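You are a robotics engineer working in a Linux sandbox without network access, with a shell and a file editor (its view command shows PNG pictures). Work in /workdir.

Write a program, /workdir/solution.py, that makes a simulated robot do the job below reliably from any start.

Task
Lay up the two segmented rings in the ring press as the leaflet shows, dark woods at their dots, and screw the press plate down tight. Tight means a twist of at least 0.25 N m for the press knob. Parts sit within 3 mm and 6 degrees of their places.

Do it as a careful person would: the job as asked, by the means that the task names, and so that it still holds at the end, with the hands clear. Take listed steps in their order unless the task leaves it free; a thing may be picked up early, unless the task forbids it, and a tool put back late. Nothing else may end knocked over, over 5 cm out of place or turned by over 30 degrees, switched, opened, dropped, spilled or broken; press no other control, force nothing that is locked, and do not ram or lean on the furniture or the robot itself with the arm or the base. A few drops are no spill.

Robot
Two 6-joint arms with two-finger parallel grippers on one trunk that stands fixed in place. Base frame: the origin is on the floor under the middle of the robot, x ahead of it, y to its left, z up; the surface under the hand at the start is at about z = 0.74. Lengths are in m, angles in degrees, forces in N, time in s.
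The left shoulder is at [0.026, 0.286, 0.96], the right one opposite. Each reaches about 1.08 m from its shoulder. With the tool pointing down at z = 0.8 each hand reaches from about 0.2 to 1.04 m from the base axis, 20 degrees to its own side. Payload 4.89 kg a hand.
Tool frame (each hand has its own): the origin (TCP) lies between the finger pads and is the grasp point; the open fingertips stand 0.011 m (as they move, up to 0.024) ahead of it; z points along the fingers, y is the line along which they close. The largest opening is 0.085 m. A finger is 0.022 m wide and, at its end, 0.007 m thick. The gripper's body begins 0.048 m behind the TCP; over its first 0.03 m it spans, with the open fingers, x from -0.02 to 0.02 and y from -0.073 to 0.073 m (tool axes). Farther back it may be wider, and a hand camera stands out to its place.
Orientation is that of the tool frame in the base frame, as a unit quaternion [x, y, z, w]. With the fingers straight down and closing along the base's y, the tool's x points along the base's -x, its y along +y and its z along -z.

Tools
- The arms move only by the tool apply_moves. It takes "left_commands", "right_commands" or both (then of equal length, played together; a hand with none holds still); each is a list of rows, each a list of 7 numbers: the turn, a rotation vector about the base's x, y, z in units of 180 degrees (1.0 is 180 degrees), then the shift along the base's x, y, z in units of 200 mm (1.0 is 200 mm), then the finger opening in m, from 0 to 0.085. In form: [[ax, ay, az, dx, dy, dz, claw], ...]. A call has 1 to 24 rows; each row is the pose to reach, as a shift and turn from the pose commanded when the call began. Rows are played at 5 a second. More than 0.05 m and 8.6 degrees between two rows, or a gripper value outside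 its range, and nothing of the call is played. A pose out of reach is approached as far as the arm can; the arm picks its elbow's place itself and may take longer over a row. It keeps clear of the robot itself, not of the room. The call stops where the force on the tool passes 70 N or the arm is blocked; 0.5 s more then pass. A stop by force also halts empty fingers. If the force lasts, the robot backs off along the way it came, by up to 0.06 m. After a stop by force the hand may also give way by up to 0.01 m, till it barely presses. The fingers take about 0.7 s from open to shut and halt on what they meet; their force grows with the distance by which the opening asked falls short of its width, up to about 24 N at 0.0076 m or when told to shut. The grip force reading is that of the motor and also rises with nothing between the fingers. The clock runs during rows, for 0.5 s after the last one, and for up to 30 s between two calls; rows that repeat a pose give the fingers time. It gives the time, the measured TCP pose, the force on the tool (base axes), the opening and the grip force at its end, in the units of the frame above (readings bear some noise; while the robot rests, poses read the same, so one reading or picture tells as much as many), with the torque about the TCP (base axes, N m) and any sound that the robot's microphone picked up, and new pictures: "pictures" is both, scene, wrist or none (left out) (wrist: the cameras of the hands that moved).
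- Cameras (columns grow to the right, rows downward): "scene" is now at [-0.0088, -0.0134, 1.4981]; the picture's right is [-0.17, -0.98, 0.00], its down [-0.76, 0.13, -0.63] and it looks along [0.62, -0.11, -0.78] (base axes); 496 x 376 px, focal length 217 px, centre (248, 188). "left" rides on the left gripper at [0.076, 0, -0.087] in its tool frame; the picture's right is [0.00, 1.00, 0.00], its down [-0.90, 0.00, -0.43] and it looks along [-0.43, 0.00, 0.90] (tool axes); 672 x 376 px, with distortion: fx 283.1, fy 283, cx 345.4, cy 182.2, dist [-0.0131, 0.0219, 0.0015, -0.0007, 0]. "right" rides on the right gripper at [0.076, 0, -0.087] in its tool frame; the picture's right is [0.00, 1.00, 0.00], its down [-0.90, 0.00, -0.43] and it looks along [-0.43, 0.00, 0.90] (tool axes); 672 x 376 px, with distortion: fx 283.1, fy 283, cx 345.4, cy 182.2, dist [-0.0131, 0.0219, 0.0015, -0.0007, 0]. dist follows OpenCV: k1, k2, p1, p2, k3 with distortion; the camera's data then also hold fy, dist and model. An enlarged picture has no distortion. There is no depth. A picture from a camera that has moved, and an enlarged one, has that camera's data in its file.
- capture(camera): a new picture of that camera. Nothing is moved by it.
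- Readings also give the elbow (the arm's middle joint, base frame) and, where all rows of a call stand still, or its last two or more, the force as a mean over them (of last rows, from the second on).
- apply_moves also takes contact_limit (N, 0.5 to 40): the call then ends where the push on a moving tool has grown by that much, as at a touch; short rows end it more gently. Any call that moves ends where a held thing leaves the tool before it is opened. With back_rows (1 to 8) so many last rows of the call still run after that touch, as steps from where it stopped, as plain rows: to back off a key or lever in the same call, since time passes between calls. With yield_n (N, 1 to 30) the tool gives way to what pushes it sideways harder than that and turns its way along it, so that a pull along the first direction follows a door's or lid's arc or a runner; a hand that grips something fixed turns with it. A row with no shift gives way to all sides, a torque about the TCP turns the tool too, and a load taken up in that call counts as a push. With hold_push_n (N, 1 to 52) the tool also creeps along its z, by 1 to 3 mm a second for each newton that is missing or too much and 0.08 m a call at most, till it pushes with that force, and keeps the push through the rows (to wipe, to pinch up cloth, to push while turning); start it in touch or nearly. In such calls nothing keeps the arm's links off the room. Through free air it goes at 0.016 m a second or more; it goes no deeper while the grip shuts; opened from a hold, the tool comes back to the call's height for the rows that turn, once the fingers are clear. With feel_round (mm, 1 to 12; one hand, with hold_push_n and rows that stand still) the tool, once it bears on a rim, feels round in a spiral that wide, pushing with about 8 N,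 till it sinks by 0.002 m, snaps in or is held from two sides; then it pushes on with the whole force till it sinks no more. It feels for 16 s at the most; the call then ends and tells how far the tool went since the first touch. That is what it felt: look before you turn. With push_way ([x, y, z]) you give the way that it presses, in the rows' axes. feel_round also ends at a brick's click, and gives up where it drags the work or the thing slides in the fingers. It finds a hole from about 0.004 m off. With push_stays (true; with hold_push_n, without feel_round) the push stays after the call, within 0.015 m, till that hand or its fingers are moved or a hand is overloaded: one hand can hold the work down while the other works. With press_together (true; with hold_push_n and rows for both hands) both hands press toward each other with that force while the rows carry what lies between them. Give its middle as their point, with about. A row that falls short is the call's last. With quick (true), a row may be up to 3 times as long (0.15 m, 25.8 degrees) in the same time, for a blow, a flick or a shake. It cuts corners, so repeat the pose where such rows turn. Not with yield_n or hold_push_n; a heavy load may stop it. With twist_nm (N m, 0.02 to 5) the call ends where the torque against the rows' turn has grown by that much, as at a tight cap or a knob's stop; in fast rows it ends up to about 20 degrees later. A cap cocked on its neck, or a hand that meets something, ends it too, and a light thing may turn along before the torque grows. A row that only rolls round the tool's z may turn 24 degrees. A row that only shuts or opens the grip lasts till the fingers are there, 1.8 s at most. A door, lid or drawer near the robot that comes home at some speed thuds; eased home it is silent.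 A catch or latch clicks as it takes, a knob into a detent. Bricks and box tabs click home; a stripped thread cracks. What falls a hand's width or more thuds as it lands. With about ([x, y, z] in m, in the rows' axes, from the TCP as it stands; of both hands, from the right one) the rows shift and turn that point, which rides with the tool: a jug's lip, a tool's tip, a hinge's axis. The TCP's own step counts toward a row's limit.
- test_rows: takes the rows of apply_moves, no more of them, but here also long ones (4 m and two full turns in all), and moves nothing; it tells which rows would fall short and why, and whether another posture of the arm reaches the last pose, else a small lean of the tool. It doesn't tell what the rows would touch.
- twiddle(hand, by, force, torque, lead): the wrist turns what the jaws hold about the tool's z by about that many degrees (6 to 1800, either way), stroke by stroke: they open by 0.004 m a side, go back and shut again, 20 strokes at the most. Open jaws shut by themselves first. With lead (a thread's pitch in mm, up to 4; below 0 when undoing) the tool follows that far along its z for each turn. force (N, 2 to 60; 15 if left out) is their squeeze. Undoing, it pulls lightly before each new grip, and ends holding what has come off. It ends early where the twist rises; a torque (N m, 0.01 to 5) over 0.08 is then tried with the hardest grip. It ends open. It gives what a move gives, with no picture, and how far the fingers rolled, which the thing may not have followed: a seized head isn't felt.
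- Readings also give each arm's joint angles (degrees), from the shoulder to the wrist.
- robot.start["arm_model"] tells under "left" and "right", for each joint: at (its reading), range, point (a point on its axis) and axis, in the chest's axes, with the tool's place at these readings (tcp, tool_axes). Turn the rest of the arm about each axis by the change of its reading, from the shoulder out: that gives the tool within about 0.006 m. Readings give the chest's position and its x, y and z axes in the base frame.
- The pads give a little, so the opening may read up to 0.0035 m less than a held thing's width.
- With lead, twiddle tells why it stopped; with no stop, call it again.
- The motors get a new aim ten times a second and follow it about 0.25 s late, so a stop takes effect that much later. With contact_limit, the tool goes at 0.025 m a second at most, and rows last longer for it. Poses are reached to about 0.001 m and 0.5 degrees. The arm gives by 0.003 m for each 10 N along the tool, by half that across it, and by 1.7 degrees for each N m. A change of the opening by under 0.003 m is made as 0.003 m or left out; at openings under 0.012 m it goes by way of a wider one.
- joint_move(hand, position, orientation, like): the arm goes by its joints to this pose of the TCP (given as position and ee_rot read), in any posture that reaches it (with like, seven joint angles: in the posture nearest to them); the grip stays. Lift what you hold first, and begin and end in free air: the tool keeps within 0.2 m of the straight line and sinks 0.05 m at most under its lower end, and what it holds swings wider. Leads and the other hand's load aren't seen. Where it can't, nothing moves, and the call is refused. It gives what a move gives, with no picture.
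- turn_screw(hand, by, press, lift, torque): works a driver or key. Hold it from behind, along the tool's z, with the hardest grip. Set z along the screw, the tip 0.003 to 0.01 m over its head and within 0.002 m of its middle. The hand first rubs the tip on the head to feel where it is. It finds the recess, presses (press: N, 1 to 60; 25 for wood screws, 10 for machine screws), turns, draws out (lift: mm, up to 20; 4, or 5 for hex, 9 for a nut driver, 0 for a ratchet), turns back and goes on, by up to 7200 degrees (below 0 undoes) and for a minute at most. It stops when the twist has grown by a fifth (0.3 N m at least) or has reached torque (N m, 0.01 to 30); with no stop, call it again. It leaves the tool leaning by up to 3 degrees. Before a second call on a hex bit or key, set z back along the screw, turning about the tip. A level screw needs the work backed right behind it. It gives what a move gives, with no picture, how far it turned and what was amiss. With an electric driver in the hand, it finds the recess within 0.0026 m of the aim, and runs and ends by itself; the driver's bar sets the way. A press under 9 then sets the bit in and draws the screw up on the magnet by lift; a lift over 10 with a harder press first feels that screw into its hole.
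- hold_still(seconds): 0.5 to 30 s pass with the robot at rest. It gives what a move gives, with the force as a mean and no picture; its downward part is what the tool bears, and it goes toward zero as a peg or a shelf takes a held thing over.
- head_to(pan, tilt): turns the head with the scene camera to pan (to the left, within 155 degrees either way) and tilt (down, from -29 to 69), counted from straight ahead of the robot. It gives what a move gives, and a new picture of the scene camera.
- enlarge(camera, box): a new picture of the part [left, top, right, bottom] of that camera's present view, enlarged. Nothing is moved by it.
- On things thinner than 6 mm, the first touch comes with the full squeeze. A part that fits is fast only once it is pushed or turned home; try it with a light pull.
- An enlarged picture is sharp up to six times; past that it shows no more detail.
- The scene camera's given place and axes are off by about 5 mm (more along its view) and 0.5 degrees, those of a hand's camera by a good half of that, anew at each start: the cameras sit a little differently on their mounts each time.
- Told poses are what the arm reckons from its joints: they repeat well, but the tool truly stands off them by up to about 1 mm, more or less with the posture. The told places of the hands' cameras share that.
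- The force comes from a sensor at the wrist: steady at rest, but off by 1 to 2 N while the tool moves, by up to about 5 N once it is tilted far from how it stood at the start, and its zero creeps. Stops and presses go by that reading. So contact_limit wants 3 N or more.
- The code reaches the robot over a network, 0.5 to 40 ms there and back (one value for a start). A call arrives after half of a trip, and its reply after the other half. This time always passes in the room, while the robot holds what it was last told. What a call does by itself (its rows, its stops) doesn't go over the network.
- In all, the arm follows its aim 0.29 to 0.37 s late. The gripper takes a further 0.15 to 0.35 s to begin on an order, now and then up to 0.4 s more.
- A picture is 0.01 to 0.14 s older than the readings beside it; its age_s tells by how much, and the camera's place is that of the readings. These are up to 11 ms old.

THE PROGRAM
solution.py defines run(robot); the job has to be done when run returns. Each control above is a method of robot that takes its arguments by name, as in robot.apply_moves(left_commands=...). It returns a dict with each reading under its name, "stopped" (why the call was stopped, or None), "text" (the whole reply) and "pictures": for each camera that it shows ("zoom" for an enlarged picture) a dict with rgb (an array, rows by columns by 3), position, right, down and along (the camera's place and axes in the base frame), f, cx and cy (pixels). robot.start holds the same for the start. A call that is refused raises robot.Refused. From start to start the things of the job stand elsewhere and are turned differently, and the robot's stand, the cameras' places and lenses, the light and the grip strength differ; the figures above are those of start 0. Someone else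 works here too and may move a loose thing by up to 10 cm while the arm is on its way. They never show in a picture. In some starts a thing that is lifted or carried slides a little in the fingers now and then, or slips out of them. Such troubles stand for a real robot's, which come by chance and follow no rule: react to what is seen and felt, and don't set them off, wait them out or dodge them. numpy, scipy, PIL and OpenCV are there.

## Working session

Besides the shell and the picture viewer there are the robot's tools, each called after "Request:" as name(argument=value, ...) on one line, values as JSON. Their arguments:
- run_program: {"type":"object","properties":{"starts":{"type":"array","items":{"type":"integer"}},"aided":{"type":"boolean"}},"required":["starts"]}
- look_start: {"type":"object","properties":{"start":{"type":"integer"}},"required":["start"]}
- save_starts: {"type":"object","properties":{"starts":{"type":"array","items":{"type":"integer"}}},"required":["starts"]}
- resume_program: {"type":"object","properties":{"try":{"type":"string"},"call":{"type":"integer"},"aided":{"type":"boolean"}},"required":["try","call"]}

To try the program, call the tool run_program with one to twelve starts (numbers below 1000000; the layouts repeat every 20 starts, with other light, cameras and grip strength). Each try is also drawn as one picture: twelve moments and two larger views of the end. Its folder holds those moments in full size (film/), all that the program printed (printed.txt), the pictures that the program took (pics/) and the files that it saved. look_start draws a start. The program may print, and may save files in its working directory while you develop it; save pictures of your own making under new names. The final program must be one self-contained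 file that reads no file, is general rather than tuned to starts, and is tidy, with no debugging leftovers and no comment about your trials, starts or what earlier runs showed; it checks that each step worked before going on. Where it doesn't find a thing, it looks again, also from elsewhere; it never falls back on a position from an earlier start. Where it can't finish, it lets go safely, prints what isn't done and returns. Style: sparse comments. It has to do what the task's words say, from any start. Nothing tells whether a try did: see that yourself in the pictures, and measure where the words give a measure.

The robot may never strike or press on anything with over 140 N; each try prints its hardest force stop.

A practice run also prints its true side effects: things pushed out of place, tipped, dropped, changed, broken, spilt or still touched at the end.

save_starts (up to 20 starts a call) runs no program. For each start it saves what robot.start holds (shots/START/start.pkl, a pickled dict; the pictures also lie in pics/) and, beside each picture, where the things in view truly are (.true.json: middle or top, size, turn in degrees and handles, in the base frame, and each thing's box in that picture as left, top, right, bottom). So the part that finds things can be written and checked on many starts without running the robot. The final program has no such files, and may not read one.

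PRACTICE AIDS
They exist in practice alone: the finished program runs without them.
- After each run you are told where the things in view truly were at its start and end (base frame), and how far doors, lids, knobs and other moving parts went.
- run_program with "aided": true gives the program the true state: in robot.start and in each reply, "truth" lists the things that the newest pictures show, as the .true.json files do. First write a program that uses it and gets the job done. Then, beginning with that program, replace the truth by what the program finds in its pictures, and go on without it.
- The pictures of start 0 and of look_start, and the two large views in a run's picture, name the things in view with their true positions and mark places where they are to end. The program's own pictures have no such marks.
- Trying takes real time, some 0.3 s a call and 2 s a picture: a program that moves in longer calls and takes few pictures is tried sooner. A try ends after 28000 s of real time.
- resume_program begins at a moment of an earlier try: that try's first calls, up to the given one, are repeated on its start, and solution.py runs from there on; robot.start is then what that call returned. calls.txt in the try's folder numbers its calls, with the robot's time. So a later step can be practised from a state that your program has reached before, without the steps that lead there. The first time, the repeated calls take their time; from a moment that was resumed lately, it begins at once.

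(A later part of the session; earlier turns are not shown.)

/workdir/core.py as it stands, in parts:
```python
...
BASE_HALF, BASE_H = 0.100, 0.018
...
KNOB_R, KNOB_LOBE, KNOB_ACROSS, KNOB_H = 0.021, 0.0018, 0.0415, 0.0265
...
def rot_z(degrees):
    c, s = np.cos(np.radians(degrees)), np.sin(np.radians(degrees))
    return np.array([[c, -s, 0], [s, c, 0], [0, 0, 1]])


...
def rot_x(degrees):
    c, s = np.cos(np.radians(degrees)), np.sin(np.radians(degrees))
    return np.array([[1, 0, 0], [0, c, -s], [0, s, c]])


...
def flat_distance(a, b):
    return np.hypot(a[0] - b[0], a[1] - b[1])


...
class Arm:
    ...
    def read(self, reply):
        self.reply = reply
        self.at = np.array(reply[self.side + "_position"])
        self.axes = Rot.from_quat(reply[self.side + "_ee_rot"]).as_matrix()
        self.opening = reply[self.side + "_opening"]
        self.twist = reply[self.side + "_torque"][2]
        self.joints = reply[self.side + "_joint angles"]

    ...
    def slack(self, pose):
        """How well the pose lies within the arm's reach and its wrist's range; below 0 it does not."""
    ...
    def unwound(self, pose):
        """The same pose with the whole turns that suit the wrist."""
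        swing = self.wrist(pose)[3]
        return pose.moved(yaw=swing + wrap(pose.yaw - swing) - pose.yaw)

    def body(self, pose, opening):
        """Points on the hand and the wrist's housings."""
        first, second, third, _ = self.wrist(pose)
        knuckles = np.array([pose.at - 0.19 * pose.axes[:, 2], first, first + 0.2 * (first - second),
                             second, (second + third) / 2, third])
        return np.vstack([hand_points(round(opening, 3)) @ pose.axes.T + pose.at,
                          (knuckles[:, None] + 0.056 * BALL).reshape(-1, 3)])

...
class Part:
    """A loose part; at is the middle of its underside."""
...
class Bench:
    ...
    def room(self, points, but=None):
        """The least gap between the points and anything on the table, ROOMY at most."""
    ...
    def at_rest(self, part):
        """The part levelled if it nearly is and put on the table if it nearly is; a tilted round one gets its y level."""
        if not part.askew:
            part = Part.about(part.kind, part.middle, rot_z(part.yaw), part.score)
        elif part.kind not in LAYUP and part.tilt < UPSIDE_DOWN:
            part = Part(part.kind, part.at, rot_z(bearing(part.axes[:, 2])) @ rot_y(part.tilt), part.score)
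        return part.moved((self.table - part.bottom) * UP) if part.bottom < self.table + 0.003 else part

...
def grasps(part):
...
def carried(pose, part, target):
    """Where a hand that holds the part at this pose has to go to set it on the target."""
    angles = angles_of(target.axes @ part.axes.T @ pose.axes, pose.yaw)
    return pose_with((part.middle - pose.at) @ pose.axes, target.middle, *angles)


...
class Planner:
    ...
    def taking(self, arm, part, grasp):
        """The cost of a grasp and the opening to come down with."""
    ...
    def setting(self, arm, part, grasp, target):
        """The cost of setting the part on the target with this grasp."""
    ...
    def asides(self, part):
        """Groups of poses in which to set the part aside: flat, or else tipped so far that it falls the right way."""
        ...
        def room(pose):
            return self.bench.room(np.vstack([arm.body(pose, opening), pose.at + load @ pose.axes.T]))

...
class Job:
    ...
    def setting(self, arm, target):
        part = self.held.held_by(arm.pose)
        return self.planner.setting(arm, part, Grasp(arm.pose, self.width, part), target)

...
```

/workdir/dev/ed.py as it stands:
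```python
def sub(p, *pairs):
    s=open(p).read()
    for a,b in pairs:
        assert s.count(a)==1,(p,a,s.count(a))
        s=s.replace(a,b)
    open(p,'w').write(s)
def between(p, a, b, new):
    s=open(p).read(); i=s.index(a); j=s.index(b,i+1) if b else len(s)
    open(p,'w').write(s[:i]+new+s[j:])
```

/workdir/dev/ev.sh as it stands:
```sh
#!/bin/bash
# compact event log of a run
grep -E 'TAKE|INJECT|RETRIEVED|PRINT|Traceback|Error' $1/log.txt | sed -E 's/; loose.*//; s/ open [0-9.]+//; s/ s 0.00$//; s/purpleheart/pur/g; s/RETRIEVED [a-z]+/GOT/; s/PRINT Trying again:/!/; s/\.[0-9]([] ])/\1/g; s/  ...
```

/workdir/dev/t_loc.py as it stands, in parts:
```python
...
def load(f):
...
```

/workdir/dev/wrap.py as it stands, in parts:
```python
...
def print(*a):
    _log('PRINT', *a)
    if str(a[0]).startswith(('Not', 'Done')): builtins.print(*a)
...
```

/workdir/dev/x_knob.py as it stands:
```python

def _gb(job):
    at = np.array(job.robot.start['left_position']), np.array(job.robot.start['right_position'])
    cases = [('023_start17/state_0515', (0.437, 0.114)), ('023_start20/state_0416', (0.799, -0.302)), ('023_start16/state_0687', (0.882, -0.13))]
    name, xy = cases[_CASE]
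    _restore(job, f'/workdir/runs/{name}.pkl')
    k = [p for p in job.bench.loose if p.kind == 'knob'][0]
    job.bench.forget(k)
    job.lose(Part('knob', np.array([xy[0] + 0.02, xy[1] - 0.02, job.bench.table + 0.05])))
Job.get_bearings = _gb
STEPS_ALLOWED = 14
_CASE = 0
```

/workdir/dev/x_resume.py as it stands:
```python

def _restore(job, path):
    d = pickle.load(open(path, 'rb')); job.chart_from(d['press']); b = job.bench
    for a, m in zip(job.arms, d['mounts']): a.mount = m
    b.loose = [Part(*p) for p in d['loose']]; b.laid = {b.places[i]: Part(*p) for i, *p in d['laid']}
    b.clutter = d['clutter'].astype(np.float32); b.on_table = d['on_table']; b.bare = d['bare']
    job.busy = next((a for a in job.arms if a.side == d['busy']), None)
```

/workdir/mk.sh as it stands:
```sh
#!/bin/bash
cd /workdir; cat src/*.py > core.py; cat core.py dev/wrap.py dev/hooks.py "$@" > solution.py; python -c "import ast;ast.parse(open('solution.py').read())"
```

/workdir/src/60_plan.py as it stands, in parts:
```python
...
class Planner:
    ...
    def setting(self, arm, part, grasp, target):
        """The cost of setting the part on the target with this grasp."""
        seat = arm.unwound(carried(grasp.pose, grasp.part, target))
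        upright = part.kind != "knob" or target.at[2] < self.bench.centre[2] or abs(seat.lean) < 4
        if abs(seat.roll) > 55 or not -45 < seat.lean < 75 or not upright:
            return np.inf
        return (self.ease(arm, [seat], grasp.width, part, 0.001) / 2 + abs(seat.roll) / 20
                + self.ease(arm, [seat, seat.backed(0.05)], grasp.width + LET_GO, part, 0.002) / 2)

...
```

View /workdir/runs/024_start17/film.png

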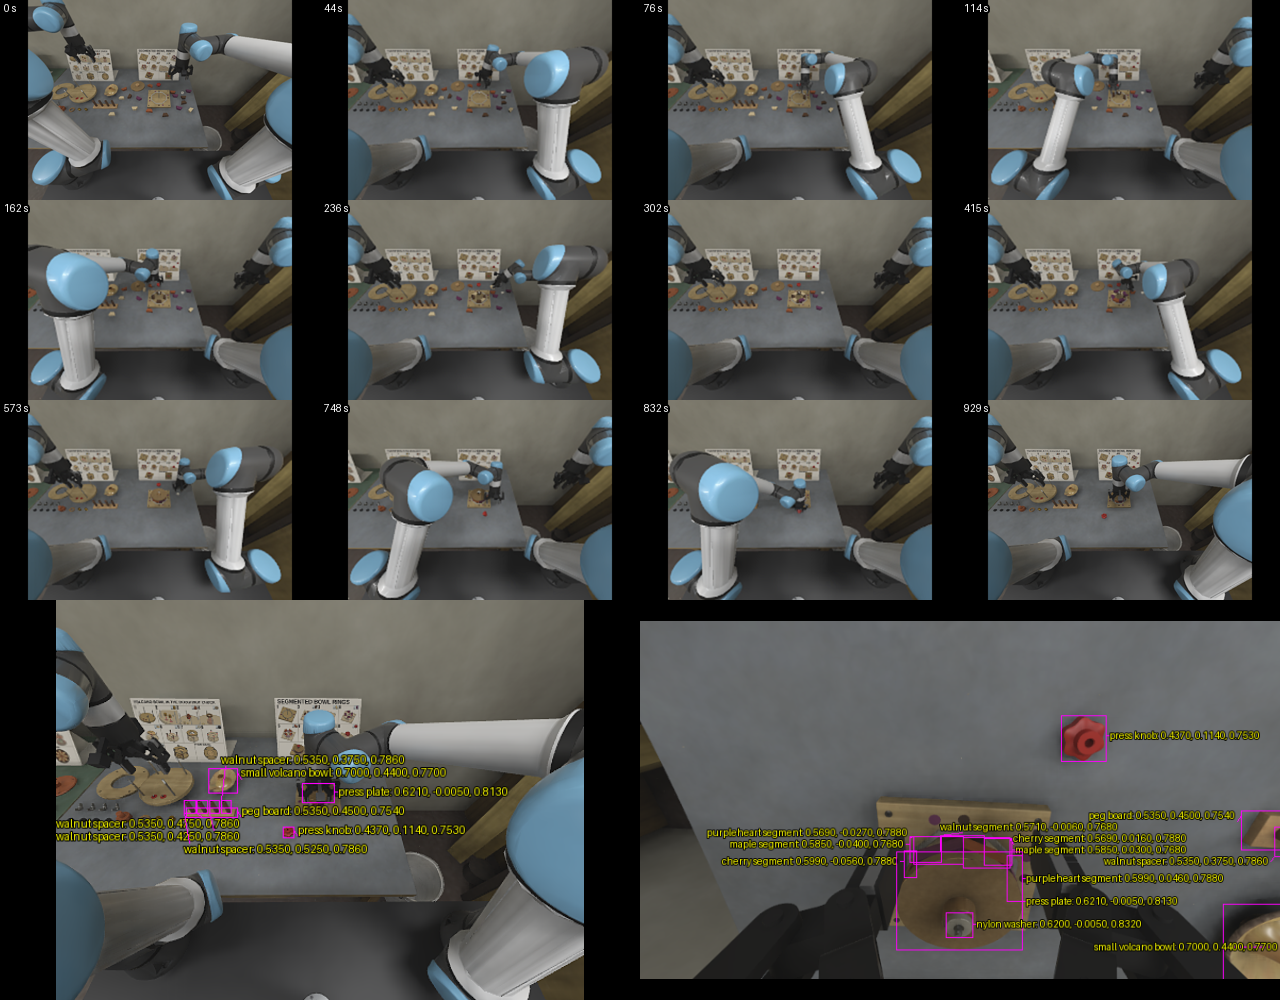

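```bash
cd /workdir && cat > /tmp/k1.py <<'EOF'
import sys; sys.path[:0]=['/workdir','/workdir/dev']
from core import *
import pickle, time
np.set_printoptions(precision=3,suppress=True,linewidth=170)
class R: pass
r=R(); import glob
r.start=pickle.load(open(sorted(glob.glob('shots/17/start.pkl'))[0],'rb'))
job=Job(r)
exec(open('dev/x_resume.py').read())
_restore(job,'runs/023_start17/state_0515.pkl')
b=job.bench; b.loose=[]
for tilt in (179.3,180,176):
  k=Part('knob',np.array([.4365,.1144,b.table+KNOB_H]),rot_z(72)@rot_x(tilt)); k=b.at_rest(k); b.loose=[k]
  G=grasps(k); print(tilt,len(G), k.bottom, k.top)
  ok=[(g,a,job.planner.taking(a,k,g)) for g in G for a in job.arms]; ok=[o for o in ok if o[2][0]<np.inf]
  print('takeable',len(ok), sorted({(o[0].pose.lean) for o in ok}))
  for targets in list(job.planner.asides(k))[::4]:
    rows=[]
    for g,a,c in ok:
        for t in targets:
            seat=a.unwound(carried(g.pose,g.part,t))
            if abs(seat.roll)<=55 and -45<seat.lean<75: rows.append((job.planner.setting(a,k,g,t),round(g.pose.lean),round(seat.lean),round(seat.roll),b.room(a.body(seat,g.width),but=k),a.slack(seat)))
    rows.sort(); print(round(targets[0].tilt),len(rows),rows[:5], max([r[4] for r in rows],default=None))
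EOF
OMP_NUM_THREADS=1 python /tmp/k1.py
```

```text
179.3 378 0.7396146306331514 0.7665145922566329
takeable 596 [-35, -20, 0, 20, 42, 55]
0 0 [] None
98 1520 [(inf, -35, 46, 0, np.float64(0.0045276556285333), np.float64(0.0018244113389247049)), (inf, -35, 46, 0, np.float64(0.0045276556285333), np.float64(0.00484889800092418)), (inf, -35, 46, 0, np.float64(0.0045276556285333), np.float64(0.13667575291657186)), (inf, -35, 46, 0, np.float64(0.0045276556285333), np.float64(0.14415942251279468)), (inf, -35, 46, 0, np.float64(0.0045276556285333), np.float64(0.23631636190945385))] 0.01
180 378 0.7396146306331514 0.7661146306331513
takeable 608 [-35, -20, 0, 20, 42, 55]
0 0 [] None
98 1568 [(inf, -35, 47, 0, np.float64(0.004451101188757134), np.float64(0.0016945876848234321)), (inf, -35, 47, 0, np.float64(0.004451101188757134), np.float64(0.004678225606252937)), (inf, -35, 47, 0, np.float64(0.004451101188757134), np.float64(0.13388828020951982)), (inf, -35, 47, 0, np.float64(0.004451101188757134), np.float64(0.14137670469042762)), (inf, -35, 47, 0, np.float64(0.004451101188757134), np.float64(0.2361186093873829))] 0.01
176 378 0.7396146306331514 0.7683450659512184
takeable 597 [-35, -20, 0, 20, 42, 55]
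0 0 [] None
98 1524 [(inf, -35, 44, 0, np.float64(0.004844121260337286), np.float64(0.0023499073721669106)), (inf, -35, 44, 0, np.float64(0.004844121260337286), np.float64(0.0055608762868328936)), (inf, -35, 44, 0, np.float64(0.004844121260337286), np.float64(0.149967891807131)), (inf, -35, 44, 0, np.float64(0.004844121260337286), np.float64(0.15742861281965836)), (inf, -35, 44, 0, np.float64(0.004844121260337286), np.float64(0.23724719204401296))] 0.01
```

```bash
cd /workdir && python - <<'EOF'
import sys; sys.path.insert(0,'dev')
from ed import *
sub('src/60_plan.py',('''        upright = part.kind != "knob" or target.at[2] < self.bench.centre[2] or abs(seat.lean) < 4
        if abs(seat.roll) > 55 or not -45 < seat.lean < 75 or not upright:''','''        to_screw = part.kind == "knob" and flat_distance(target.at, self.bench.centre) < BASE_HALF
        if abs(seat.roll) > 55 or not -45 < seat.lean < 75 or (to_screw and abs(seat.lean) > 4):'''))
sub('dev/x_resume.py',("    job.busy = next((a for a in job.arms if a.side == d['busy']), None)","    job.busy = max(job.arms, key=lambda a: np.linalg.norm(a.at - a.home.at))"))
EOF
./mk.sh dev/x_resume.py dev/x_knob.py; OMP_NUM_THREADS=1 python /tmp/k1.py | cut -c1-200
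```

```text
179.3 378 0.7396146306331514 0.7665145922566329
takeable 596 [-35, -20, 0, 20, 42, 55]
0 0 [] None
98 1520 [(np.float64(6.170471128396587e-18), -20, 62, 0, np.float64(0.0029518823105150194), np.float64(0.0849583830968278)), (np.float64(6.170471128396587e-18), -20, 62, 0, np.float64(0.00295188231051
180 378 0.7396146306331514 0.7661146306331513
takeable 608 [-35, -20, 0, 20, 42, 55]
0 0 [] None
98 1568 [(np.float64(1.170663834731668e-18), -35, 47, 0, np.float64(0.004451101188757134), np.float64(0.24605227910517274)), (np.float64(1.170663834731668e-18), -35, 47, 0, np.float64(0.00729107333826
176 378 0.7396146306331514 0.7683450659512184
takeable 597 [-35, -20, 0, 20, 42, 55]
0 0 [] None
98 1524 [(np.float64(4.9581172063272885e-18), -20, 65, 0, np.float64(0.003134669728249495), np.float64(0.24657938055850642)), (np.float64(4.9581172063272885e-18), -20, 65, 0, np.float64(0.005626115484
```

Request:
resume_program(try="023_start17", call=524, aided=true)

```text
start 17: the program ran to its end; ended at 1147 s after 60 calls; force stops 0; side effects: none; picture: runs/025_start17/film.png
truly, at the start (base frame, m): walnut segment middle [0.447, -0.056, 0.75], turned -175.0 degrees; walnut segment middle [0.632, -0.232, 0.75], turned 2.0 degrees; walnut segment middle [0.645, 0.262, 0.75], turned 78.0 degrees; walnut segment middle [0.573, -0.222, 0.75], turned -168.0 degrees; maple segment middle [0.509, 0.2, 0.75], turned 3.0 degrees; maple segment middle [0.625, 0.331, 0.75], turned 177.0 degrees; maple segment middle [0.494, -0.269, 0.75], turned -131.0 degrees; maple segment middle [0.454, 0.372, 0.75], turned -177.0 degrees; purpleheart segment middle [0.618, 0.179, 0.75], turned -33.0 degrees; purpleheart segment middle [0.65, -0.158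, 0.75], turned -3.0 degrees; purpleheart segment middle [0.512, -0.174, 0.75], turned -20.0 degrees; purpleheart segment middle [0.711, -0.292, 0.75], turned -10.0 degrees; cherry segment middle [0.488, 0.074, 0.75], turned 174.0 degrees; cherry segment middle [0.696, -0.136, 0.75], turned -6.0 degrees; cherry segment middle [0.786, 0.08, 0.75], turned 154.0 degrees; cherry segment middle [0.736, 0.33, 0.75], turned 33.0 degrees
truly, at the end (base frame, m): walnut segment middle [0.571, -0.006, 0.768], turned 180.0 degrees; walnut segment middle [0.62, -0.054, 0.768], turned -90.0 degrees; maple segment middle [0.585, -0.04, 0.768], turned -135.0 degrees; purpleheart segment middle [0.641, -0.056, 0.788], turned -68.0 degrees; purpleheart segment middle [0.569, -0.027, 0.788], turned -157.0 degrees; cherry segment middle [0.671, -0.027, 0.788], turned -23.0 degrees; cherry segment middle [0.598, -0.056, 0.788], turned -112.0 degrees; cherry segment middle [0.569, 0.016, 0.788], turned 157.0 degrees; press plate middle [0.621, -0.005, 0.813], turned -109.0 degrees; nylon washer middle [0.62, -0.005, 0.832], turned 36.0 degrees; press knob middle [0.62, -0.005, 0.849], turned 94.0 degrees; walnut spacer middle [0.535, 0.425, 0.786], turned -90.0 degrees; walnut spacer middle [0.535, 0.475, 0.786], turned -90.0 degrees; walnut spacer middle [0.535, 0.375, 0.786], turned -90.0 degrees; walnut spacer middle [0.535, 0.525, 0.786], turned -90.0 degrees; peg board middle [0.535, 0.45, 0.754], turned -90.0 degrees
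Done: both rings are laid up and the press plate is screwed down tight.
```

```bash
cd /workdir && dev/ev.sh runs/025_start17; cut -c1-200 runs/025_start17/log.txt | head -60
```

```text
[6] GOT knob [437 114 766] yaw 132 tilt 179 s 0.86 true-est [-0 -0. -0] -29 ttilt 180
[6] TAKE right knob [437 114 766] yaw 132 tilt 179 s 0.86 cost 3 lean -20 yaw 13 -> knob [420 4 765. ] yaw 135 tilt 98.0
[21] GOT knob [409 13 749] yaw -50 tilt 57 s 0.82 true-est [ 0 -1. 0] -84 ttilt 57
[21] TAKE right knob [409 13 749] yaw -50 tilt 57 s 0.82 cost 0 lean 0 yaw 130 -> knob [410 -5. 739] yaw 135 tilt 0.0
[36] GOT knob [410 -4 739] yaw -34 tilt 0 s 0.97 true-est [-0 -0 0] 89 ttilt 0
[36] TAKE left knob [410 -4 739] yaw 25 tilt 0 s 0.94 cost 0 lean 0 yaw 25 -> knob [620 -5. 835] yaw 113 tilt 0.0
[59] PRINT Done: both rings are laid up and the press plate is screwed down tight.
[1 871s]   . apply_moves {'right_commands': 4} [ 0.5021 -0.0188  0.8561] F [-0.4 -0.2  0.1] T -0.08 o 0.0852 | None | 
[3 872s]   . apply_moves {'right_commands': 5} [0.4358 0.0942 0.8899] F [ 0.8  0.2 -0.2] T 0.02 o 0.0852 | None | 
[5 874s]   . apply_moves {'right_commands': 5} [0.502  0.2068 0.8563] F [-0.2  0.3  0. ] T -0.06 o 0.0852 | None | 
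[6 874s] RETRIEVED knob knob [437.6 114.1 766.3] yaw 132.7 tilt 179.4 s 0.86 true-est [-0.5 -0.  -0.1] -29.7 ttilt 180
[6 874s] retrieved knob True ; loose kno0.86
[6 874s] TAKE right knob [437.6 114.1 766.3] yaw 132.7 tilt 179.4 s 0.86 cost 3.0 lean -20 yaw 13 open 0.058 -> knob [420.9   4.3 765. ] yaw 135.0 tilt 98.0 s 0.00
[7 886s]   . apply_moves {'right_commands': 6} [0.4322 0.1131 0.7978] F [ 0.9  0.4 -0.7] T 0.07 o 0.058 | None | 
[8 887s]   . apply_moves {'right_commands': 1} [0.4322 0.1132 0.7981] F [ 0.8  0.4 -0.7] T 0.06 o 0.058 | None | 
[9 889s]   . apply_moves {'right_commands': 1, 'contact_limit': 5.0} [0.4324 0.1123 0.7667] F [ 0.4  0.3 -0.1] T 0.08 o 0.058 | None | 
[10 892s]   . apply_moves {'right_commands': 1} [0.4321 0.1131 0.7657] F [ 0.7  0.  -0.7] T 0.09 o 0.042 | None | 
[11 896s]   . apply_moves {'right_commands': 20} [0.4223 0.0087 0.8034] F [ 2.7 -0.2 -0.2] T -0.18 o 0.042 | None | 
[12 897s]   . apply_moves {'right_commands': 2} [0.4222 0.003  0.8026] F [ 2.5 -0.2  0.1] T -0.12 o 0.042 | None | 
[13 900s]   . apply_moves {'right_commands': 1, 'contact_limit': 4.0} [0.4224 0.0031 0.7697] F [ 2.3 -0.4  1.2] T -0.03 o 0.042 | stopped in row 1 (right hand): the force on the tool changed by as muc
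[13 900s] let go
[14 901s]   . apply_moves {'right_commands': 1} [0.4214 0.0031 0.7697] F [ 2.4 -0.3  0.4] T -0.08 o 0.0485 | None | 
[15 902s]   . apply_moves {'right_commands': 1} [0.4213 0.003  0.8098] F [ 2.4 -0.9 -0.1] T -0.06 o 0.0485 | None | 
[16 906s]   . apply_moves {'right_commands': 19} [ 0.4745 -0.1175  0.8563] F [-0.6  0.  -0.3] T -0.09 o 0.0852 | None | 
[18 908s]   . apply_moves {'right_commands': 5} [ 0.4085 -0.0052  0.8905] F [ 0.8 -0.2 -0.3] T 0.03 o 0.0852 | None | 
[20 910s]   . apply_moves {'right_commands': 5} [0.4747 0.1071 0.856 ] F [-0.3  0.2 -0.1] T -0.09 o 0.0852 | None | 
[21 910s] RETRIEVED knob knob [409.4  13.6 749.8] yaw -50.3 tilt 57.7 s 0.82 true-est [ 0.5 -1.   0.1] -84.7 ttilt 57
[21 910s] retrieved knob True ; loose kno0.82
[21 910s] TAKE right knob [409.4  13.6 749.8] yaw -50.3 tilt 57.7 s 0.82 cost 0.1 lean 0 yaw 130 open 0.058 -> knob [410.2  -5.  739.6] yaw 135.0 tilt 0.0 s 0.00
[22 916s]   . apply_moves {'right_commands': 18} [ 0.4207 -0.0001  0.8091] F [ 0.4  0.9 -0.3] T -0.01 o 0.0585 | None | 
[23 917s]   . apply_moves {'right_commands': 1} [ 0.4206 -0.0001  0.8091] F [ 0.5  0.5 -0.1] T 0.0 o 0.0585 | None | 
[24 919s]   . apply_moves {'right_commands': 1, 'contact_limit': 5.0} [ 0.4207 -0.0001  0.777 ] F [0.3 0.1 0. ] T 0.0 o 0.0585 | None | 
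[25 921s]   . apply_moves {'right_commands': 1} [ 0.4206 -0.0001  0.777 ] F [0.4 0.3 0.2] T 0.0 o 0.0417 | None | 
[26 926s]   . apply_moves {'right_commands': 20} [ 0.4198 -0.0108  0.8076] F [-0.8 -0.1 -0.2] T -0.16 o 0.0417 | None | 
[27 928s]   . apply_moves {'right_commands': 7} [ 0.4199 -0.0146  0.8014] F [-2.4 -0.8 -0.7] T -0.38 o 0.0417 | None | 
[28 930s]   . apply_moves {'right_commands': 1, 'contact_limit': 4.0} [ 0.4201 -0.0146  0.7684] F [-2.5 -1.   0.8] T -0.43 o 0.0417 | stopped in row 1 (right hand): the force on the tool changed by as
[28 930s] let go
[29 932s]   . apply_moves {'right_commands': 1} [ 0.42   -0.0146  0.7684] F [-2.6 -1.2  0.4] T -0.42 o 0.0485 | None | 
[30 933s]   . apply_moves {'right_commands': 1} [ 0.4199 -0.0147  0.8087] F [-2.5 -1.3 -0.3] T -0.43 o 0.0485 | None | 
[31 936s]   . apply_moves {'right_commands': 9} [ 0.4551 -0.1171  0.8564] F [-0.5  0.6 -0.4] T -0.07 o 0.0852 | None | 
[33 937s]   . apply_moves {'right_commands': 5} [ 0.3885 -0.0049  0.8902] F [ 0.8  0.5 -0.3] T 0.01 o 0.0852 | None | 
[35 939s]   . apply_moves {'right_commands': 5} [0.4551 0.1076 0.8555] F [-0.7  0.5  0. ] T -0.04 o 0.0852 | None | 
[36 939s] RETRIEVED knob knob [410.3  -4.4 739.6] yaw -34.7 tilt 0.0 s 0.97 true-est [-0.3 -0.6  0.1] 89.7 ttilt 0
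[36 939s] retrieved knob True ; loose kno0.94
[36 939s] TAKE left knob [410.5  -4.6 739.6] yaw 25.3 tilt 0.0 s 0.94 cost 0.8 lean 0 yaw 25 open 0.056 -> knob [620.2  -5.  835.6] yaw 113.2 tilt 0.0 s 0.00
[37 946s]   . apply_moves {'right_commands': 17} [ 0.4195 -0.4497  1.1001] F [ 0.4  0.4 -0.5] T -0.01 o 0.0852 | None | 
[38 950s]   . apply_moves {'left_commands': 15} [ 0.4106 -0.0044  0.8012] F [-0.2 -0.1  0.5] T 0.02 o 0.0553 | None | 
[40 951s]   . apply_moves {'left_commands': 1} [ 0.4095 -0.0037  0.8014] F [0.2 0.  0.6] T 0.01 o 0.0553 | None | 
[41 953s]   . apply_moves {'left_commands': 1, 'contact_limit': 5.0} [ 0.4085 -0.0043  0.7695] F [-0.5 -0.4  0.7] T 0.02 o 0.0553 | None | 
[42 955s]   . apply_moves {'left_commands': 1} [ 0.4095 -0.0043  0.7696] F [-0.6 -0.1  0.7] T 0.02 o 0.0417 | None | 
[43 960s]   . apply_moves {'left_commands': 18} [ 0.6199 -0.0044  0.8809] F [-0.5 -0.2  0. ] T 0.03 o 0.0417 | None | 
[44 960s] held before [ 0.4 -0.  30. ]
[44 960s] held knob [620.1  -4.1 850.4] yaw 113.1 tilt 0.6 s 0.90 tool [-0.4 -0.3 30.5] 
[44 960s] press [-0.8  0.1 -0.1] 0.01 score 1.0
[45 961s]   . apply_moves {'left_commands': 1} [ 0.6191 -0.0055  0.8817] F [-0.1 -0.1  0.3] T 0.01 o 0.0417 | None | 
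[46 962s]   . apply_moves {'left_commands': 2, 'contact_limit': 6.0} [ 0.6199 -0.0054  0.8731] F [-0.1 -0.3  1.5] T 0.01 o 0.0417 | stopped in row 2 (left hand): the force on the tool changed by as mu
[47 967s]   . apply_moves {'left_commands': 20, 'hold_push_n': 4} [ 0.6199 -0.0053  0.8725] F [4.3 1.2 1.8] T 0.07 o 0.0417 | None | 
[48 971s]   . apply_moves {'left_commands': 15, 'hold_push_n': 4} [ 0.6201 -0.0053  0.872 ] F [ 2.1 -0.9  3.8] T 0.06 o 0.0417 | None | 
[49 972s]   . apply_moves {'left_commands': 2} [ 0.6201 -0.0053  0.8721] F [ 3.5 -1.  -3.6] T 0.02 o 0.0417 | None | 
[50 973s]   . apply_moves {'left_commands': 1} [ 0.62   -0.0053  0.8721] F [ 3.6 -2.  -0.1] T 0.0 o 0.0417 | None | 
[51 1040s]   . twiddle {'hand': 'left', 'by': 900, 'lead': 1.25, 'torque': 0.4} [ 0.62   -0.0055  0.8701] F [ 0.  -0.3  0.2] T 0.02 o 0.0609 | None | fingers rolled: 900.0 / strokes: 6
[52 1108s]   . twiddle {'hand': 'left', 'by': 900, 'lead': 1.25, 'torque': 0.4} [ 0.6201 -0.0053  0.8687] F [-0.2 -0.1  0.9] T 0.02 o 0.0612 | None | fingers rolled: 900.0 / strokes: 6
[53 1136s]   . twiddle {'hand': 'left', 'by': 900, 'lead': 1.25, 'torque': 0.4} [ 0.6196 -0.0048  0.8684] F [-0.3 -0.2  0.5] T 0.02 o 0.0612 | the twist at the wrist rose to the torque asked for | fin
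[54 1138s]   . apply_moves {'left_commands': 1} [ 0.6196 -0.0047  0.8685] F [-1.1 -0.5  1. ] T -0.06 o 0.0417 | None | 
[55 1139s]   . apply_moves {'left_commands': 3} [ 0.6195 -0.0047  0.8684] F [-2.3  0.2  2. ] T 0.42 o 0.0417 | None | 
[56 1140s]   . apply_moves {'left_commands': 3} [ 0.6195 -0.0046  0.8683] F [-2.7 -0.4  1.8] T 0.47 o 0.0411 | None | 
[57 1142s]   . apply_moves {'left_commands': 1} [ 0.6195 -0.0046  0.8683] F [-0.4  0.1  0.3] T 0.0 o 0.06 | None | 
```

```bash
cd /workdir && sed -i 's/^_CASE = 0/_CASE = 1/' dev/x_knob.py && ./mk.sh dev/x_resume.py dev/x_knob.py
```

```text
(no output)
```

Request:
resume_program(try="023_start20", call=424, aided=true)

```text
start 20: the program ran to its end; ended at 938 s after 60 calls; force stops 0; side effects: none; picture: runs/026_start20/film.png
truly, at the start (base frame, m): walnut segment middle [0.517, -0.292, 0.75], turned 1.0 degrees; walnut segment middle [0.732, -0.389, 0.75], turned 177.0 degrees; walnut segment middle [0.601, 0.159, 0.75], turned 179.0 degrees; walnut segment middle [0.602, -0.342, 0.75], turned 169.0 degrees; maple segment middle [0.484, 0.013, 0.75], turned -23.0 degrees; maple segment middle [0.672, 0.165, 0.75], turned -159.0 degrees; maple segment middle [0.431, -0.251, 0.75], turned 115.0 degrees; maple segment middle [0.424, 0.07, 0.75], turned -8.0 degrees; purpleheart segment middle [0.661, 0.073, 0.75], turned 173.0 degrees; purpleheart segment middle [0.678, -0.276, 0.75], turned -1.0 degrees; purpleheart segment middle [0.614, -0.272, 0.75], turned -129.0 degrees; purpleheart segment middle [0.781, -0.395, 0.75], turned 179.0 degrees; cherry segment middle [0.584, 0.074, 0.75], turned -173.0 degrees; cherry segment middle [0.819, -0.149, 0.75], turned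 -15.0 degrees; cherry segment middle [0.73, 0.069, 0.75], turned 103.0 degrees; cherry segment middle [0.738, 0.175, 0.75], turned -10.0 degrees
truly, at the end (base frame, m): walnut segment middle [0.67, -0.154, 0.768], turned -90.0 degrees; walnut segment middle [0.621, -0.106, 0.768], turned 180.0 degrees; maple segment middle [0.635, -0.14, 0.768], turned -135.0 degrees; purpleheart segment middle [0.619, -0.126, 0.788], turned -158.0 degrees; purpleheart segment middle [0.692, -0.157, 0.788], turned -68.0 degrees; cherry segment middle [0.649, -0.156, 0.788], turned -113.0 degrees; cherry segment middle [0.72, -0.126, 0.788], turned -23.0 degrees; cherry segment middle [0.619, -0.084, 0.788], turned 158.0 degrees; press plate middle [0.671, -0.105, 0.813], turned -124.0 degrees; nylon washer middle [0.671, -0.105, 0.832], turned 4.0 degrees; press knob middle [0.67, -0.105, 0.849], turned 22.0 degrees; walnut spacer middle [0.585, 0.425, 0.786], turned -90.0 degrees; walnut spacer middle [0.585, 0.375, 0.786], turned -90.0 degrees; walnut spacer middle [0.585, 0.325, 0.786], turned -90.0 degrees; balance weight middle [0.55, 0.5, 0.75], turned 180.0 degrees; walnut spacer middle [0.585, 0.275, 0.786], turned -90.0 degrees
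Done: both rings are laid up and the press plate is screwed down tight.
```

```bash
cd /workdir && dev/ev.sh runs/026_start20; sed -i 's/^_CASE = 1/_CASE = 2/' dev/x_knob.py && ./mk.sh dev/x_resume.py dev/x_knob.py
```

```text
[6] GOT knob [ 799 -301 766] yaw 39 tilt 179 s 0.85 true-est [-107 144 34] -107 ttilt 0
[6] TAKE right knob [ 799 -301 766] yaw 39 tilt 179 s 0.85 cost 2 lean -20 yaw -80 -> knob [471. 4 765] yaw 135 tilt 98.0
[21] GOT knob [463 13 750] yaw -46 tilt 58 s 0.79 true-est [147 -89 30] -155 ttilt 0
[21] TAKE right knob [463 13 750] yaw -46 tilt 58 s 0.79 cost 0 lean 0 yaw 134 -> knob [460 -4 739] yaw 135 tilt 0.0
[36] GOT knob [459 -3 739] yaw 72 tilt 0 s 0.96 true-est [159 -80 35. ] 85 ttilt 0
[36] TAKE left knob [459 -2 739] yaw 12 tilt 0 s 0.90 cost 0 lean 0 yaw 13 -> knob [ 670 -104 835] yaw 108 tilt 0.0
[59] PRINT Done: both rings are laid up and the press plate is screwed down tight.
```

Request:
resume_program(try="023_start16", call=696, aided=true)

```text
start 16: the program ran to its end; ended at 1382 s after 59 calls; force stops 0; side effects: none; picture: runs/027_start16/film.png
truly, at the start (base frame, m): walnut segment middle [0.47, 0.035, 0.75], turned 65.0 degrees; walnut segment middle [0.725, -0.241, 0.75], turned 29.0 degrees; walnut segment middle [0.549, 0.202, 0.75], turned -13.0 degrees; walnut segment middle [0.628, -0.182, 0.75], turned -175.0 degrees; maple segment middle [0.532, 0.07, 0.75], turned -11.0 degrees; maple segment middle [0.707, 0.363, 0.75], turned -101.0 degrees; maple segment middle [0.533, -0.218, 0.75], turned -24.0 degrees; maple segment middle [0.503, 0.288, 0.75], turned 28.0 degrees; purpleheart segment middle [0.716, 0.225, 0.75], turned 155.0 degrees; purpleheart segment middle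 [0.728, -0.167, 0.75], turned -15.0 degrees; purpleheart segment middle [0.652, -0.11, 0.75], turned -179.0 degrees; purpleheart segment middle [0.825, -0.217, 0.75], turned 116.0 degrees; cherry segment middle [0.629, 0.213, 0.75], turned 179.0 degrees; cherry segment middle [0.867, -0.084, 0.75], turned -19.0 degrees; cherry segment middle [0.777, 0.205, 0.75], turned -177.0 degrees; cherry segment middle [0.769, 0.311, 0.75], turned 4.0 degrees
truly, at the end (base frame, m): walnut segment middle [0.72, -0.004, 0.768], turned -90.0 degrees; walnut segment middle [0.671, 0.045, 0.768], turned 180.0 degrees; maple segment middle [0.685, 0.01, 0.768], turned -135.0 degrees; purpleheart segment middle [0.741, -0.008, 0.788], turned -68.0 degrees; purpleheart segment middle [0.668, 0.023, 0.788], turned -157.0 degrees; cherry segment middle [0.771, 0.023, 0.788], turned -23.0 degrees; cherry segment middle [0.698, -0.006, 0.788], turned -112.0 degrees; cherry segment middle [0.667, 0.065, 0.788], turned 159.0 degrees; press plate middle [0.721, 0.045, 0.813], turned 54.0 degrees; nylon washer middle [0.72, 0.044, 0.832], turned -18.0 degrees; press knob middle [0.72, 0.045, 0.849], turned 29.0 degrees; walnut spacer middle [0.635, 0.475, 0.786], turned -90.0 degrees; walnut spacer middle [0.635, 0.425, 0.786], turned -90.0 degrees; walnut spacer middle [0.635, 0.525, 0.786], turned -90.0 degrees; walnut spacer middle [0.635, 0.575, 0.786], turned -90.0 degrees; peg board middle [0.635, 0.5, 0.754], turned -90.0 degrees
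Done: both rings are laid up and the press plate is screwed down tight.
```

```bash
cd /workdir && dev/ev.sh runs/027_start16
```

```text
[6] GOT knob [ 880 -130. 766] yaw 118 tilt 179 s 0.86 true-est [-139 122 34] 174 ttilt 0
[6] TAKE right knob [ 880 -130. 766] yaw 118 tilt 179 s 0.86 cost 2 lean -20 yaw -2 -> knob [520 13 765] yaw 135 tilt 98.0
[21] GOT knob [511 24 750] yaw -50 tilt 57 s 0.81 true-est [149 7 30] -106 ttilt 0
[21] TAKE right knob [511 24 750] yaw -50 tilt 57 s 0.81 cost 0 lean 0 yaw 129 -> knob [509 4 740. ] yaw -45 tilt 0.0
[35] GOT knob [509 3 740. ] yaw -165 tilt 0 s 0.96 true-est [158 19 34] 8 ttilt 0
[35] TAKE left knob [510. 3 740. ] yaw 14 tilt 0 s 0.92 cost 0 lean 0 yaw 15 -> knob [719 44 836. ] yaw 119 tilt 0.0
[58] PRINT Done: both rings are laid up and the press plate is screwed down tight.
```

```bash
cd /workdir && ./mk.sh && tail -5 solution.py | cut -c1-120 && grep -c INJECT solution.py
```

```text
        for i, s in enumerate(shots[1:2]): _overlay(s, r.to_base(r.edges(s.at)[:, 0]), f'loc{i}')
@_after(Job, 'measure')
def _(r, job, shots, place): _log('measure', len(shots), place.kind, _mm((r.middle - place.middle) @ place.axes), f'{wra
@_before(Job, 'let_go')
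def _(job, arm, *a): _log('let go')
0
```

Request:
run_program(starts=[121,122,124,125,126,127], aided=false)

```text
start 121: the program ran to its end; ended at 673 s after 317 calls; force stops 0; side effects: none; picture: runs/028_start121/film.png
truly, at the start (base frame, m): walnut segment middle [0.509, -0.053, 0.75], turned -98.0 degrees; walnut segment middle [0.694, -0.206, 0.75], turned 153.0 degrees; walnut segment middle [0.511, 0.304, 0.75], turned 36.0 degrees; walnut segment middle [0.608, -0.207, 0.75], turned 164.0 degrees; maple segment middle [0.52, 0.103, 0.75], turned 107.0 degrees; maple segment middle [0.673, 0.35, 0.75], turned -139.0 degrees; maple segment middle [0.414, -0.156, 0.75], turned 172.0 degrees; maple segment middle [0.391, 0.244, 0.75], turned -150.0 degrees; purpleheart segment middle [0.671, 0.226, 0.75], turned 153.0 degrees; purpleheart segment middle [0.683, -0.129, 0.75], turned 5.0 degrees; purpleheart segment middle [0.588, -0.118, 0.75], turned -177.0 degrees; purpleheart segment middle [0.785, -0.224, 0.75], turned 140.0 degrees; cherry segment middle [0.524, 0.191, 0.75], turned 164.0 degrees; cherry segment middle [0.754, -0.108, 0.75], turned 177.0 degrees; cherry segment middle [0.732, 0.197, 0.75], turned 178.0 degrees; cherry segment middle [0.735, 0.291, 0.75], turned 2.0 degrees
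truly, at the end (base frame, m): walnut segment middle [0.621, 0.045, 0.768], turned -180.0 degrees; walnut segment middle [0.67, -0.004, 0.768], turned -90.0 degrees; maple segment middle [0.636, 0.01, 0.768], turned -135.0 degrees; purpleheart segment middle [0.62, 0.023, 0.788], turned -158.0 degrees; purpleheart segment middle [0.691, -0.006, 0.788], turned -68.0 degrees; purpleheart segment middle [0.649, 0.095, 0.788], turned 113.0 degrees; cherry segment middle [0.619, 0.066, 0.788], turned 157.0 degrees; cherry segment middle [0.649, -0.006, 0.788], turned -113.0 degrees; press plate middle [0.671, 0.045, 0.813], turned -121.0 degrees; nylon washer middle [0.671, 0.045, 0.832], turned -113.0 degrees; press knob middle [0.67, 0.045, 0.849], turned -102.0 degrees; walnut spacer middle [0.585, 0.425, 0.786], turned -90.0 degrees; walnut spacer middle [0.585, 0.475, 0.786], turned -90.0 degrees; walnut spacer middle [0.585, 0.525, 0.786], turned -90.0 degrees; walnut spacer middle [0.585, 0.575, 0.786], turned -90.0 degrees; peg board middle [0.585, 0.5, 0.754], turned -90.0 degrees
Done: both rings are laid up and the press plate is screwed down tight.

start 122: the program ran to its end; ended at 256 s after 153 calls; force stops 0; side effects: none; picture: runs/028_start122/film.png
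truly, at the start (base frame, m): walnut segment middle [0.45, -0.08, 0.75], turned -144.0 degrees; walnut segment middle [0.674, -0.217, 0.75], turned -159.0 degrees; walnut segment middle [0.585, 0.217, 0.75], turned -8.0 degrees; walnut segment middle [0.504, -0.171, 0.75], turned 33.0 degrees; maple segment middle [0.486, 0.032, 0.75], turned 148.0 degrees; maple segment middle [0.655, 0.323, 0.75], turned -175.0 degrees; maple segment middle [0.353, -0.117, 0.75], turned 47.0 degrees; maple segment middle [0.561, 0.287, 0.75], turned -15.0 degrees; purpleheart segment middle [0.64, 0.212, 0.75], turned 167.0 degrees; purpleheart segment middle [0.533, -0.097, 0.75], turned -1.0 degrees; purpleheart segment middle [0.654, -0.133, 0.75], turned 48.0 degrees; purpleheart segment middle [0.84, -0.082, 0.75], turned 101.0 degrees; cherry segment middle [0.499, 0.196, 0.75], turned -30.0 degrees; cherry segment middle [0.759, -0.096, 0.75], turned 136.0 degrees; cherry segment middle [0.718, 0.215, 0.75], turned -158.0 degrees; cherry segment middle [0.719, 0.335, 0.75], turned 167.0 degrees
truly, at the end (base frame, m): walnut segment middle [0.67, -0.005, 0.768], turned -90.0 degrees; walnut segment middle [0.67, 0.094, 0.768], turned 90.0 degrees; walnut segment middle [0.719, 0.045, 0.768], turned 0.0 degrees; walnut segment middle [0.621, 0.045, 0.768], turned -180.0 degrees; maple segment middle [0.705, 0.01, 0.768], turned -45.0 degrees; maple segment middle [0.635, 0.414, 0.75], turned -176.0 degrees; maple segment middle [0.636, 0.079, 0.768], turned 135.0 degrees; maple segment middle [0.636, 0.011, 0.768], turned -135.0 degrees; purpleheart segment middle [0.64, 0.212, 0.75], turned 167.0 degrees; purpleheart segment middle [0.533, -0.097, 0.75], turned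 -1.0 degrees; purpleheart segment middle [0.654, -0.133, 0.75], turned 48.0 degrees; purpleheart segment middle [0.84, -0.082, 0.75], turned 101.0 degrees; cherry segment middle [0.499, 0.196, 0.75], turned -30.0 degrees; cherry segment middle [0.759, -0.096, 0.75], turned 136.0 degrees; cherry segment middle [0.718, 0.215, 0.75], turned -158.0 degrees; cherry segment middle [0.719, 0.335, 0.75], turned 167.0 degrees
Not finished: there is no room to take a maple. Left to do: 1 maple, 4 purpleheart, 4 cherry, 1 plate, 1 washer, 1 knob.

start 124: the program ran to its end; ended at 750 s after 347 calls; force stops 0; side effects: none; picture: runs/028_start124/film.png
truly, at the start (base frame, m): walnut segment middle [0.666, -0.108, 0.75], turned 1.0 degrees; walnut segment middle [0.879, -0.242, 0.75], turned 56.0 degrees; walnut segment middle [0.631, 0.249, 0.75], turned -85.0 degrees; walnut segment middle [0.778, -0.243, 0.75], turned -62.0 degrees; maple segment middle [0.589, 0.12, 0.75], turned -86.0 degrees; maple segment middle [0.771, 0.301, 0.75], turned 102.0 degrees; maple segment middle [0.599, -0.19, 0.75], turned 163.0 degrees; maple segment middle [0.585, 0.184, 0.75], turned -71.0 degrees; purpleheart segment middle [0.782, 0.196, 0.75], turned -175.0 degrees; purpleheart segment middle [0.764, -0.103, 0.75], turned -1.0 degrees; purpleheart segment middle [0.615, 0.0, 0.75], turned -16.0 degrees; purpleheart segment middle [0.892, -0.151, 0.75], turned 26.0 degrees; cherry segment middle [0.73, 0.208, 0.75], turned -170.0 degrees; cherry segment middle [0.833, -0.082, 0.75], turned -113.0 degrees; cherry segment middle [0.828, 0.2, 0.75], turned 173.0 degrees; cherry segment middle [0.832, 0.342, 0.75], turned -5.0 degrees
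truly, at the end (base frame, m): walnut segment middle [0.721, 0.045, 0.768], turned 180.0 degrees; walnut segment middle [0.77, -0.004, 0.768], turned -90.0 degrees; maple segment middle [0.735, 0.01, 0.768], turned -135.0 degrees; purpleheart segment middle [0.792, -0.007, 0.788], turned -67.0 degrees; purpleheart segment middle [0.749, 0.095, 0.788], turned 113.0 degrees; purpleheart segment middle [0.72, 0.024, 0.788], turned -158.0 degrees; cherry segment middle [0.748, -0.006, 0.788], turned -112.0 degrees; cherry segment middle [0.718, 0.067, 0.788], turned 158.0 degrees; press plate middle [0.771, 0.045, 0.813], turned 155.0 degrees; nylon washer middle [0.77, 0.045, 0.832], turned -119.0 degrees; press knob middle [0.77, 0.045, 0.849], turned -37.0 degrees; walnut spacer middle [0.685, 0.425, 0.786], turned -90.0 degrees; walnut spacer middle [0.685, 0.475, 0.786], turned -90.0 degrees; walnut spacer middle [0.685, 0.525, 0.786], turned -90.0 degrees; walnut spacer middle [0.685, 0.575, 0.786], turned -90.0 degrees; peg board middle [0.685, 0.5, 0.754], turned -90.0 degrees
Done: both rings are laid up and the press plate is screwed down tight.

start 125: the program ran to its end; ended at 440 s after 291 calls; force stops 1, the hardest at 90 N; side effects: none; picture: runs/028_start125/film.png
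truly, at the start (base frame, m): walnut segment middle [0.322, -0.181, 0.75], turned 77.0 degrees; walnut segment middle [0.665, -0.224, 0.75], turned 64.0 degrees; walnut segment middle [0.427, 0.158, 0.75], turned 31.0 degrees; walnut segment middle [0.443, -0.265, 0.75], turned 169.0 degrees; maple segment middle [0.489, 0.218, 0.75], turned -11.0 degrees; maple segment middle [0.612, 0.22, 0.75], turned -178.0 degrees; maple segment middle [0.359, -0.248, 0.75], turned -117.0 degrees; maple segment middle [0.407, 0.285, 0.75], turned -76.0 degrees; purpleheart segment middle [0.566, 0.121, 0.75], turned 177.0 degrees; purpleheart segment middle [0.596, -0.231, 0.75], turned -30.0 degrees; purpleheart segment middle [0.429, -0.132, 0.75], turned -65.0 degrees; purpleheart segment middle [0.79, -0.207, 0.75], turned -5.0 degrees; cherry segment middle [0.435, 0.026, 0.75], turned -29.0 degrees; cherry segment middle [0.799, -0.115, 0.75], turned 18.0 degrees; cherry segment middle [0.63, 0.111, 0.75], turned 109.0 degrees; cherry segment middle [0.67, 0.198, 0.75], turned 2.0 degrees
truly, at the end (base frame, m): walnut segment middle [0.668, -0.055, 0.768], turned 0.0 degrees; walnut segment middle [0.571, -0.055, 0.768], turned 180.0 degrees; walnut segment middle [0.427, 0.158, 0.75], turned 31.0 degrees; walnut segment middle [0.621, -0.006, 0.768], turned 90.0 degrees; maple segment middle [0.489, 0.218, 0.75], turned -11.0 degrees; maple segment middle [0.612, 0.22, 0.75], turned -178.0 degrees; maple segment middle [0.359, -0.248, 0.75], turned -117.0 degrees; maple segment middle [0.407, 0.285, 0.75], turned -76.0 degrees; purpleheart segment middle [0.566, 0.121, 0.75], turned 177.0 degrees; purpleheart segment middle [0.596, -0.231, 0.75], turned -30.0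 degrees; purpleheart segment middle [0.429, -0.132, 0.75], turned -65.0 degrees; purpleheart segment middle [0.79, -0.207, 0.75], turned -5.0 degrees; cherry segment middle [0.512, -0.257, 0.75], turned 45.0 degrees; cherry segment middle [0.799, -0.115, 0.75], turned 18.0 degrees; cherry segment middle [0.63, 0.111, 0.75], turned 109.0 degrees; cherry segment middle [0.67, 0.198, 0.75], turned 2.0 degrees
Not finished: a walnut was not found. Left to do: 1 walnut, 4 maple, 4 purpleheart, 4 cherry, 1 plate, 1 washer, 1 knob.

start 126: the program ran to its end; ended at 688 s after 325 calls; force stops 0; side effects: none; picture: runs/028_start126/film.png
truly, at the start (base frame, m): walnut segment middle [0.449, -0.072, 0.75], turned 99.0 degrees; walnut segment middle [0.487, -0.283, 0.75], turned 165.0 degrees; walnut segment middle [0.476, 0.31, 0.75], turned 5.0 degrees; walnut segment middle [0.562, -0.298, 0.75], turned 179.0 degrees; maple segment middle [0.501, 0.227, 0.75], turned -79.0 degrees; maple segment middle [0.618, 0.237, 0.75], turned 171.0 degrees; maple segment middle [0.418, -0.296, 0.75], turned 100.0 degrees; maple segment middle [0.399, 0.103, 0.75], turned 174.0 degrees; purpleheart segment middle [0.597, 0.141, 0.75], turned -114.0 degrees; purpleheart segment middle [0.611, -0.163, 0.75], turned -10.0 degrees; purpleheart segment middle [0.518, -0.154, 0.75], turned -174.0 degrees; purpleheart segment middle [0.753, -0.209, 0.75], turned 117.0 degrees; cherry segment middle [0.464, 0.148, 0.75], turned -103.0 degrees; cherry segment middle [0.673, -0.155, 0.75], turned 178.0 degrees; cherry segment middle [0.784, 0.047, 0.75], turned 172.0 degrees; cherry segment middle [0.677, 0.176, 0.75], turned -21.0 degrees
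truly, at the end (base frame, m): walnut segment middle [0.571, -0.005, 0.768], turned -180.0 degrees; walnut segment middle [0.62, -0.055, 0.768], turned -90.0 degrees; maple segment middle [0.585, -0.04, 0.768], turned -135.0 degrees; purpleheart segment middle [0.599, 0.045, 0.788], turned 112.0 degrees; purpleheart segment middle [0.569, -0.026, 0.788], turned -157.0 degrees; purpleheart segment middle [0.641, -0.057, 0.788], turned -68.0 degrees; cherry segment middle [0.599, -0.056, 0.788], turned -113.0 degrees; cherry segment middle [0.569, 0.016, 0.788], turned 157.0 degrees; press plate middle [0.621, -0.005, 0.813], turned -114.0 degrees; nylon washer middle [0.62, -0.005, 0.832], turned 57.0 degrees; press knob middle [0.62, -0.005, 0.849], turned -145.0 degrees; walnut spacer middle [0.535, 0.475, 0.786], turned -90.0 degrees; walnut spacer middle [0.535, 0.425, 0.786], turned -90.0 degrees; walnut spacer middle [0.535, 0.525, 0.786], turned -90.0 degrees; walnut spacer middle [0.535, 0.375, 0.786], turned -90.0 degrees; peg board middle [0.535, 0.45, 0.754], turned -90.0 degrees
Done: both rings are laid up and the press plate is screwed down tight.

start 127: the program ran to its end; ended at 636 s after 302 calls; force stops 0; side effects: none; picture: runs/028_start127/film.png
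truly, at the start (base frame, m): walnut segment middle [0.47, 0.13, 0.75], turned -149.0 degrees; walnut segment middle [0.644, -0.067, 0.75], turned -173.0 degrees; walnut segment middle [0.646, 0.386, 0.75], turned -66.0 degrees; walnut segment middle [0.609, -0.149, 0.75], turned -160.0 degrees; maple segment middle [0.509, 0.202, 0.75], turned 133.0 degrees; maple segment middle [0.715, 0.328, 0.75], turned 77.0 degrees; maple segment middle [0.47, -0.143, 0.75], turned 15.0 degrees; maple segment middle [0.493, 0.289, 0.75], turned -101.0 degrees; purpleheart segment middle [0.655, 0.243, 0.75], turned 178.0 degrees; purpleheart segment middle [0.734, -0.091, 0.75], turned -5.0 degrees; purpleheart segment middle [0.564, -0.047, 0.75], turned -21.0 degrees; purpleheart segment middle [0.811, -0.197, 0.75], turned 39.0 degrees; cherry segment middle [0.594, 0.224, 0.75], turned 142.0 degrees; cherry segment middle [0.827, -0.045, 0.75], turned -1.0 degrees; cherry segment middle [0.723, 0.241, 0.75], turned 25.0 degrees; cherry segment middle [0.856, 0.424, 0.75], turned -151.0 degrees
truly, at the end (base frame, m): walnut segment middle [0.621, 0.095, 0.768], turned -180.0 degrees; walnut segment middle [0.67, 0.045, 0.768], turned -90.0 degrees; maple segment middle [0.635, 0.06, 0.768], turned -135.0 degrees; purpleheart segment middle [0.691, 0.044, 0.788], turned -67.0 degrees; purpleheart segment middle [0.62, 0.074, 0.788], turned -157.0 degrees; cherry segment middle [0.649, 0.044, 0.788], turned -112.0 degrees; cherry segment middle [0.721, 0.074, 0.788], turned -23.0 degrees; cherry segment middle [0.618, 0.116, 0.788], turned 157.0 degrees; press plate middle [0.67, 0.095, 0.813], turned -93.0 degrees; nylon washer middle [0.67, 0.095, 0.832], turned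 -38.0 degrees; press knob middle [0.67, 0.095, 0.849], turned -11.0 degrees; walnut spacer middle [0.585, 0.475, 0.786], turned -90.0 degrees; walnut spacer middle [0.585, 0.525, 0.786], turned -90.0 degrees; walnut spacer middle [0.585, 0.575, 0.786], turned -90.0 degrees; walnut spacer middle [0.585, 0.625, 0.786], turned -90.0 degrees; peg board middle [0.585, 0.55, 0.754], turned -90.0 degrees
Done: both rings are laid up and the press plate is screwed down tight.
```

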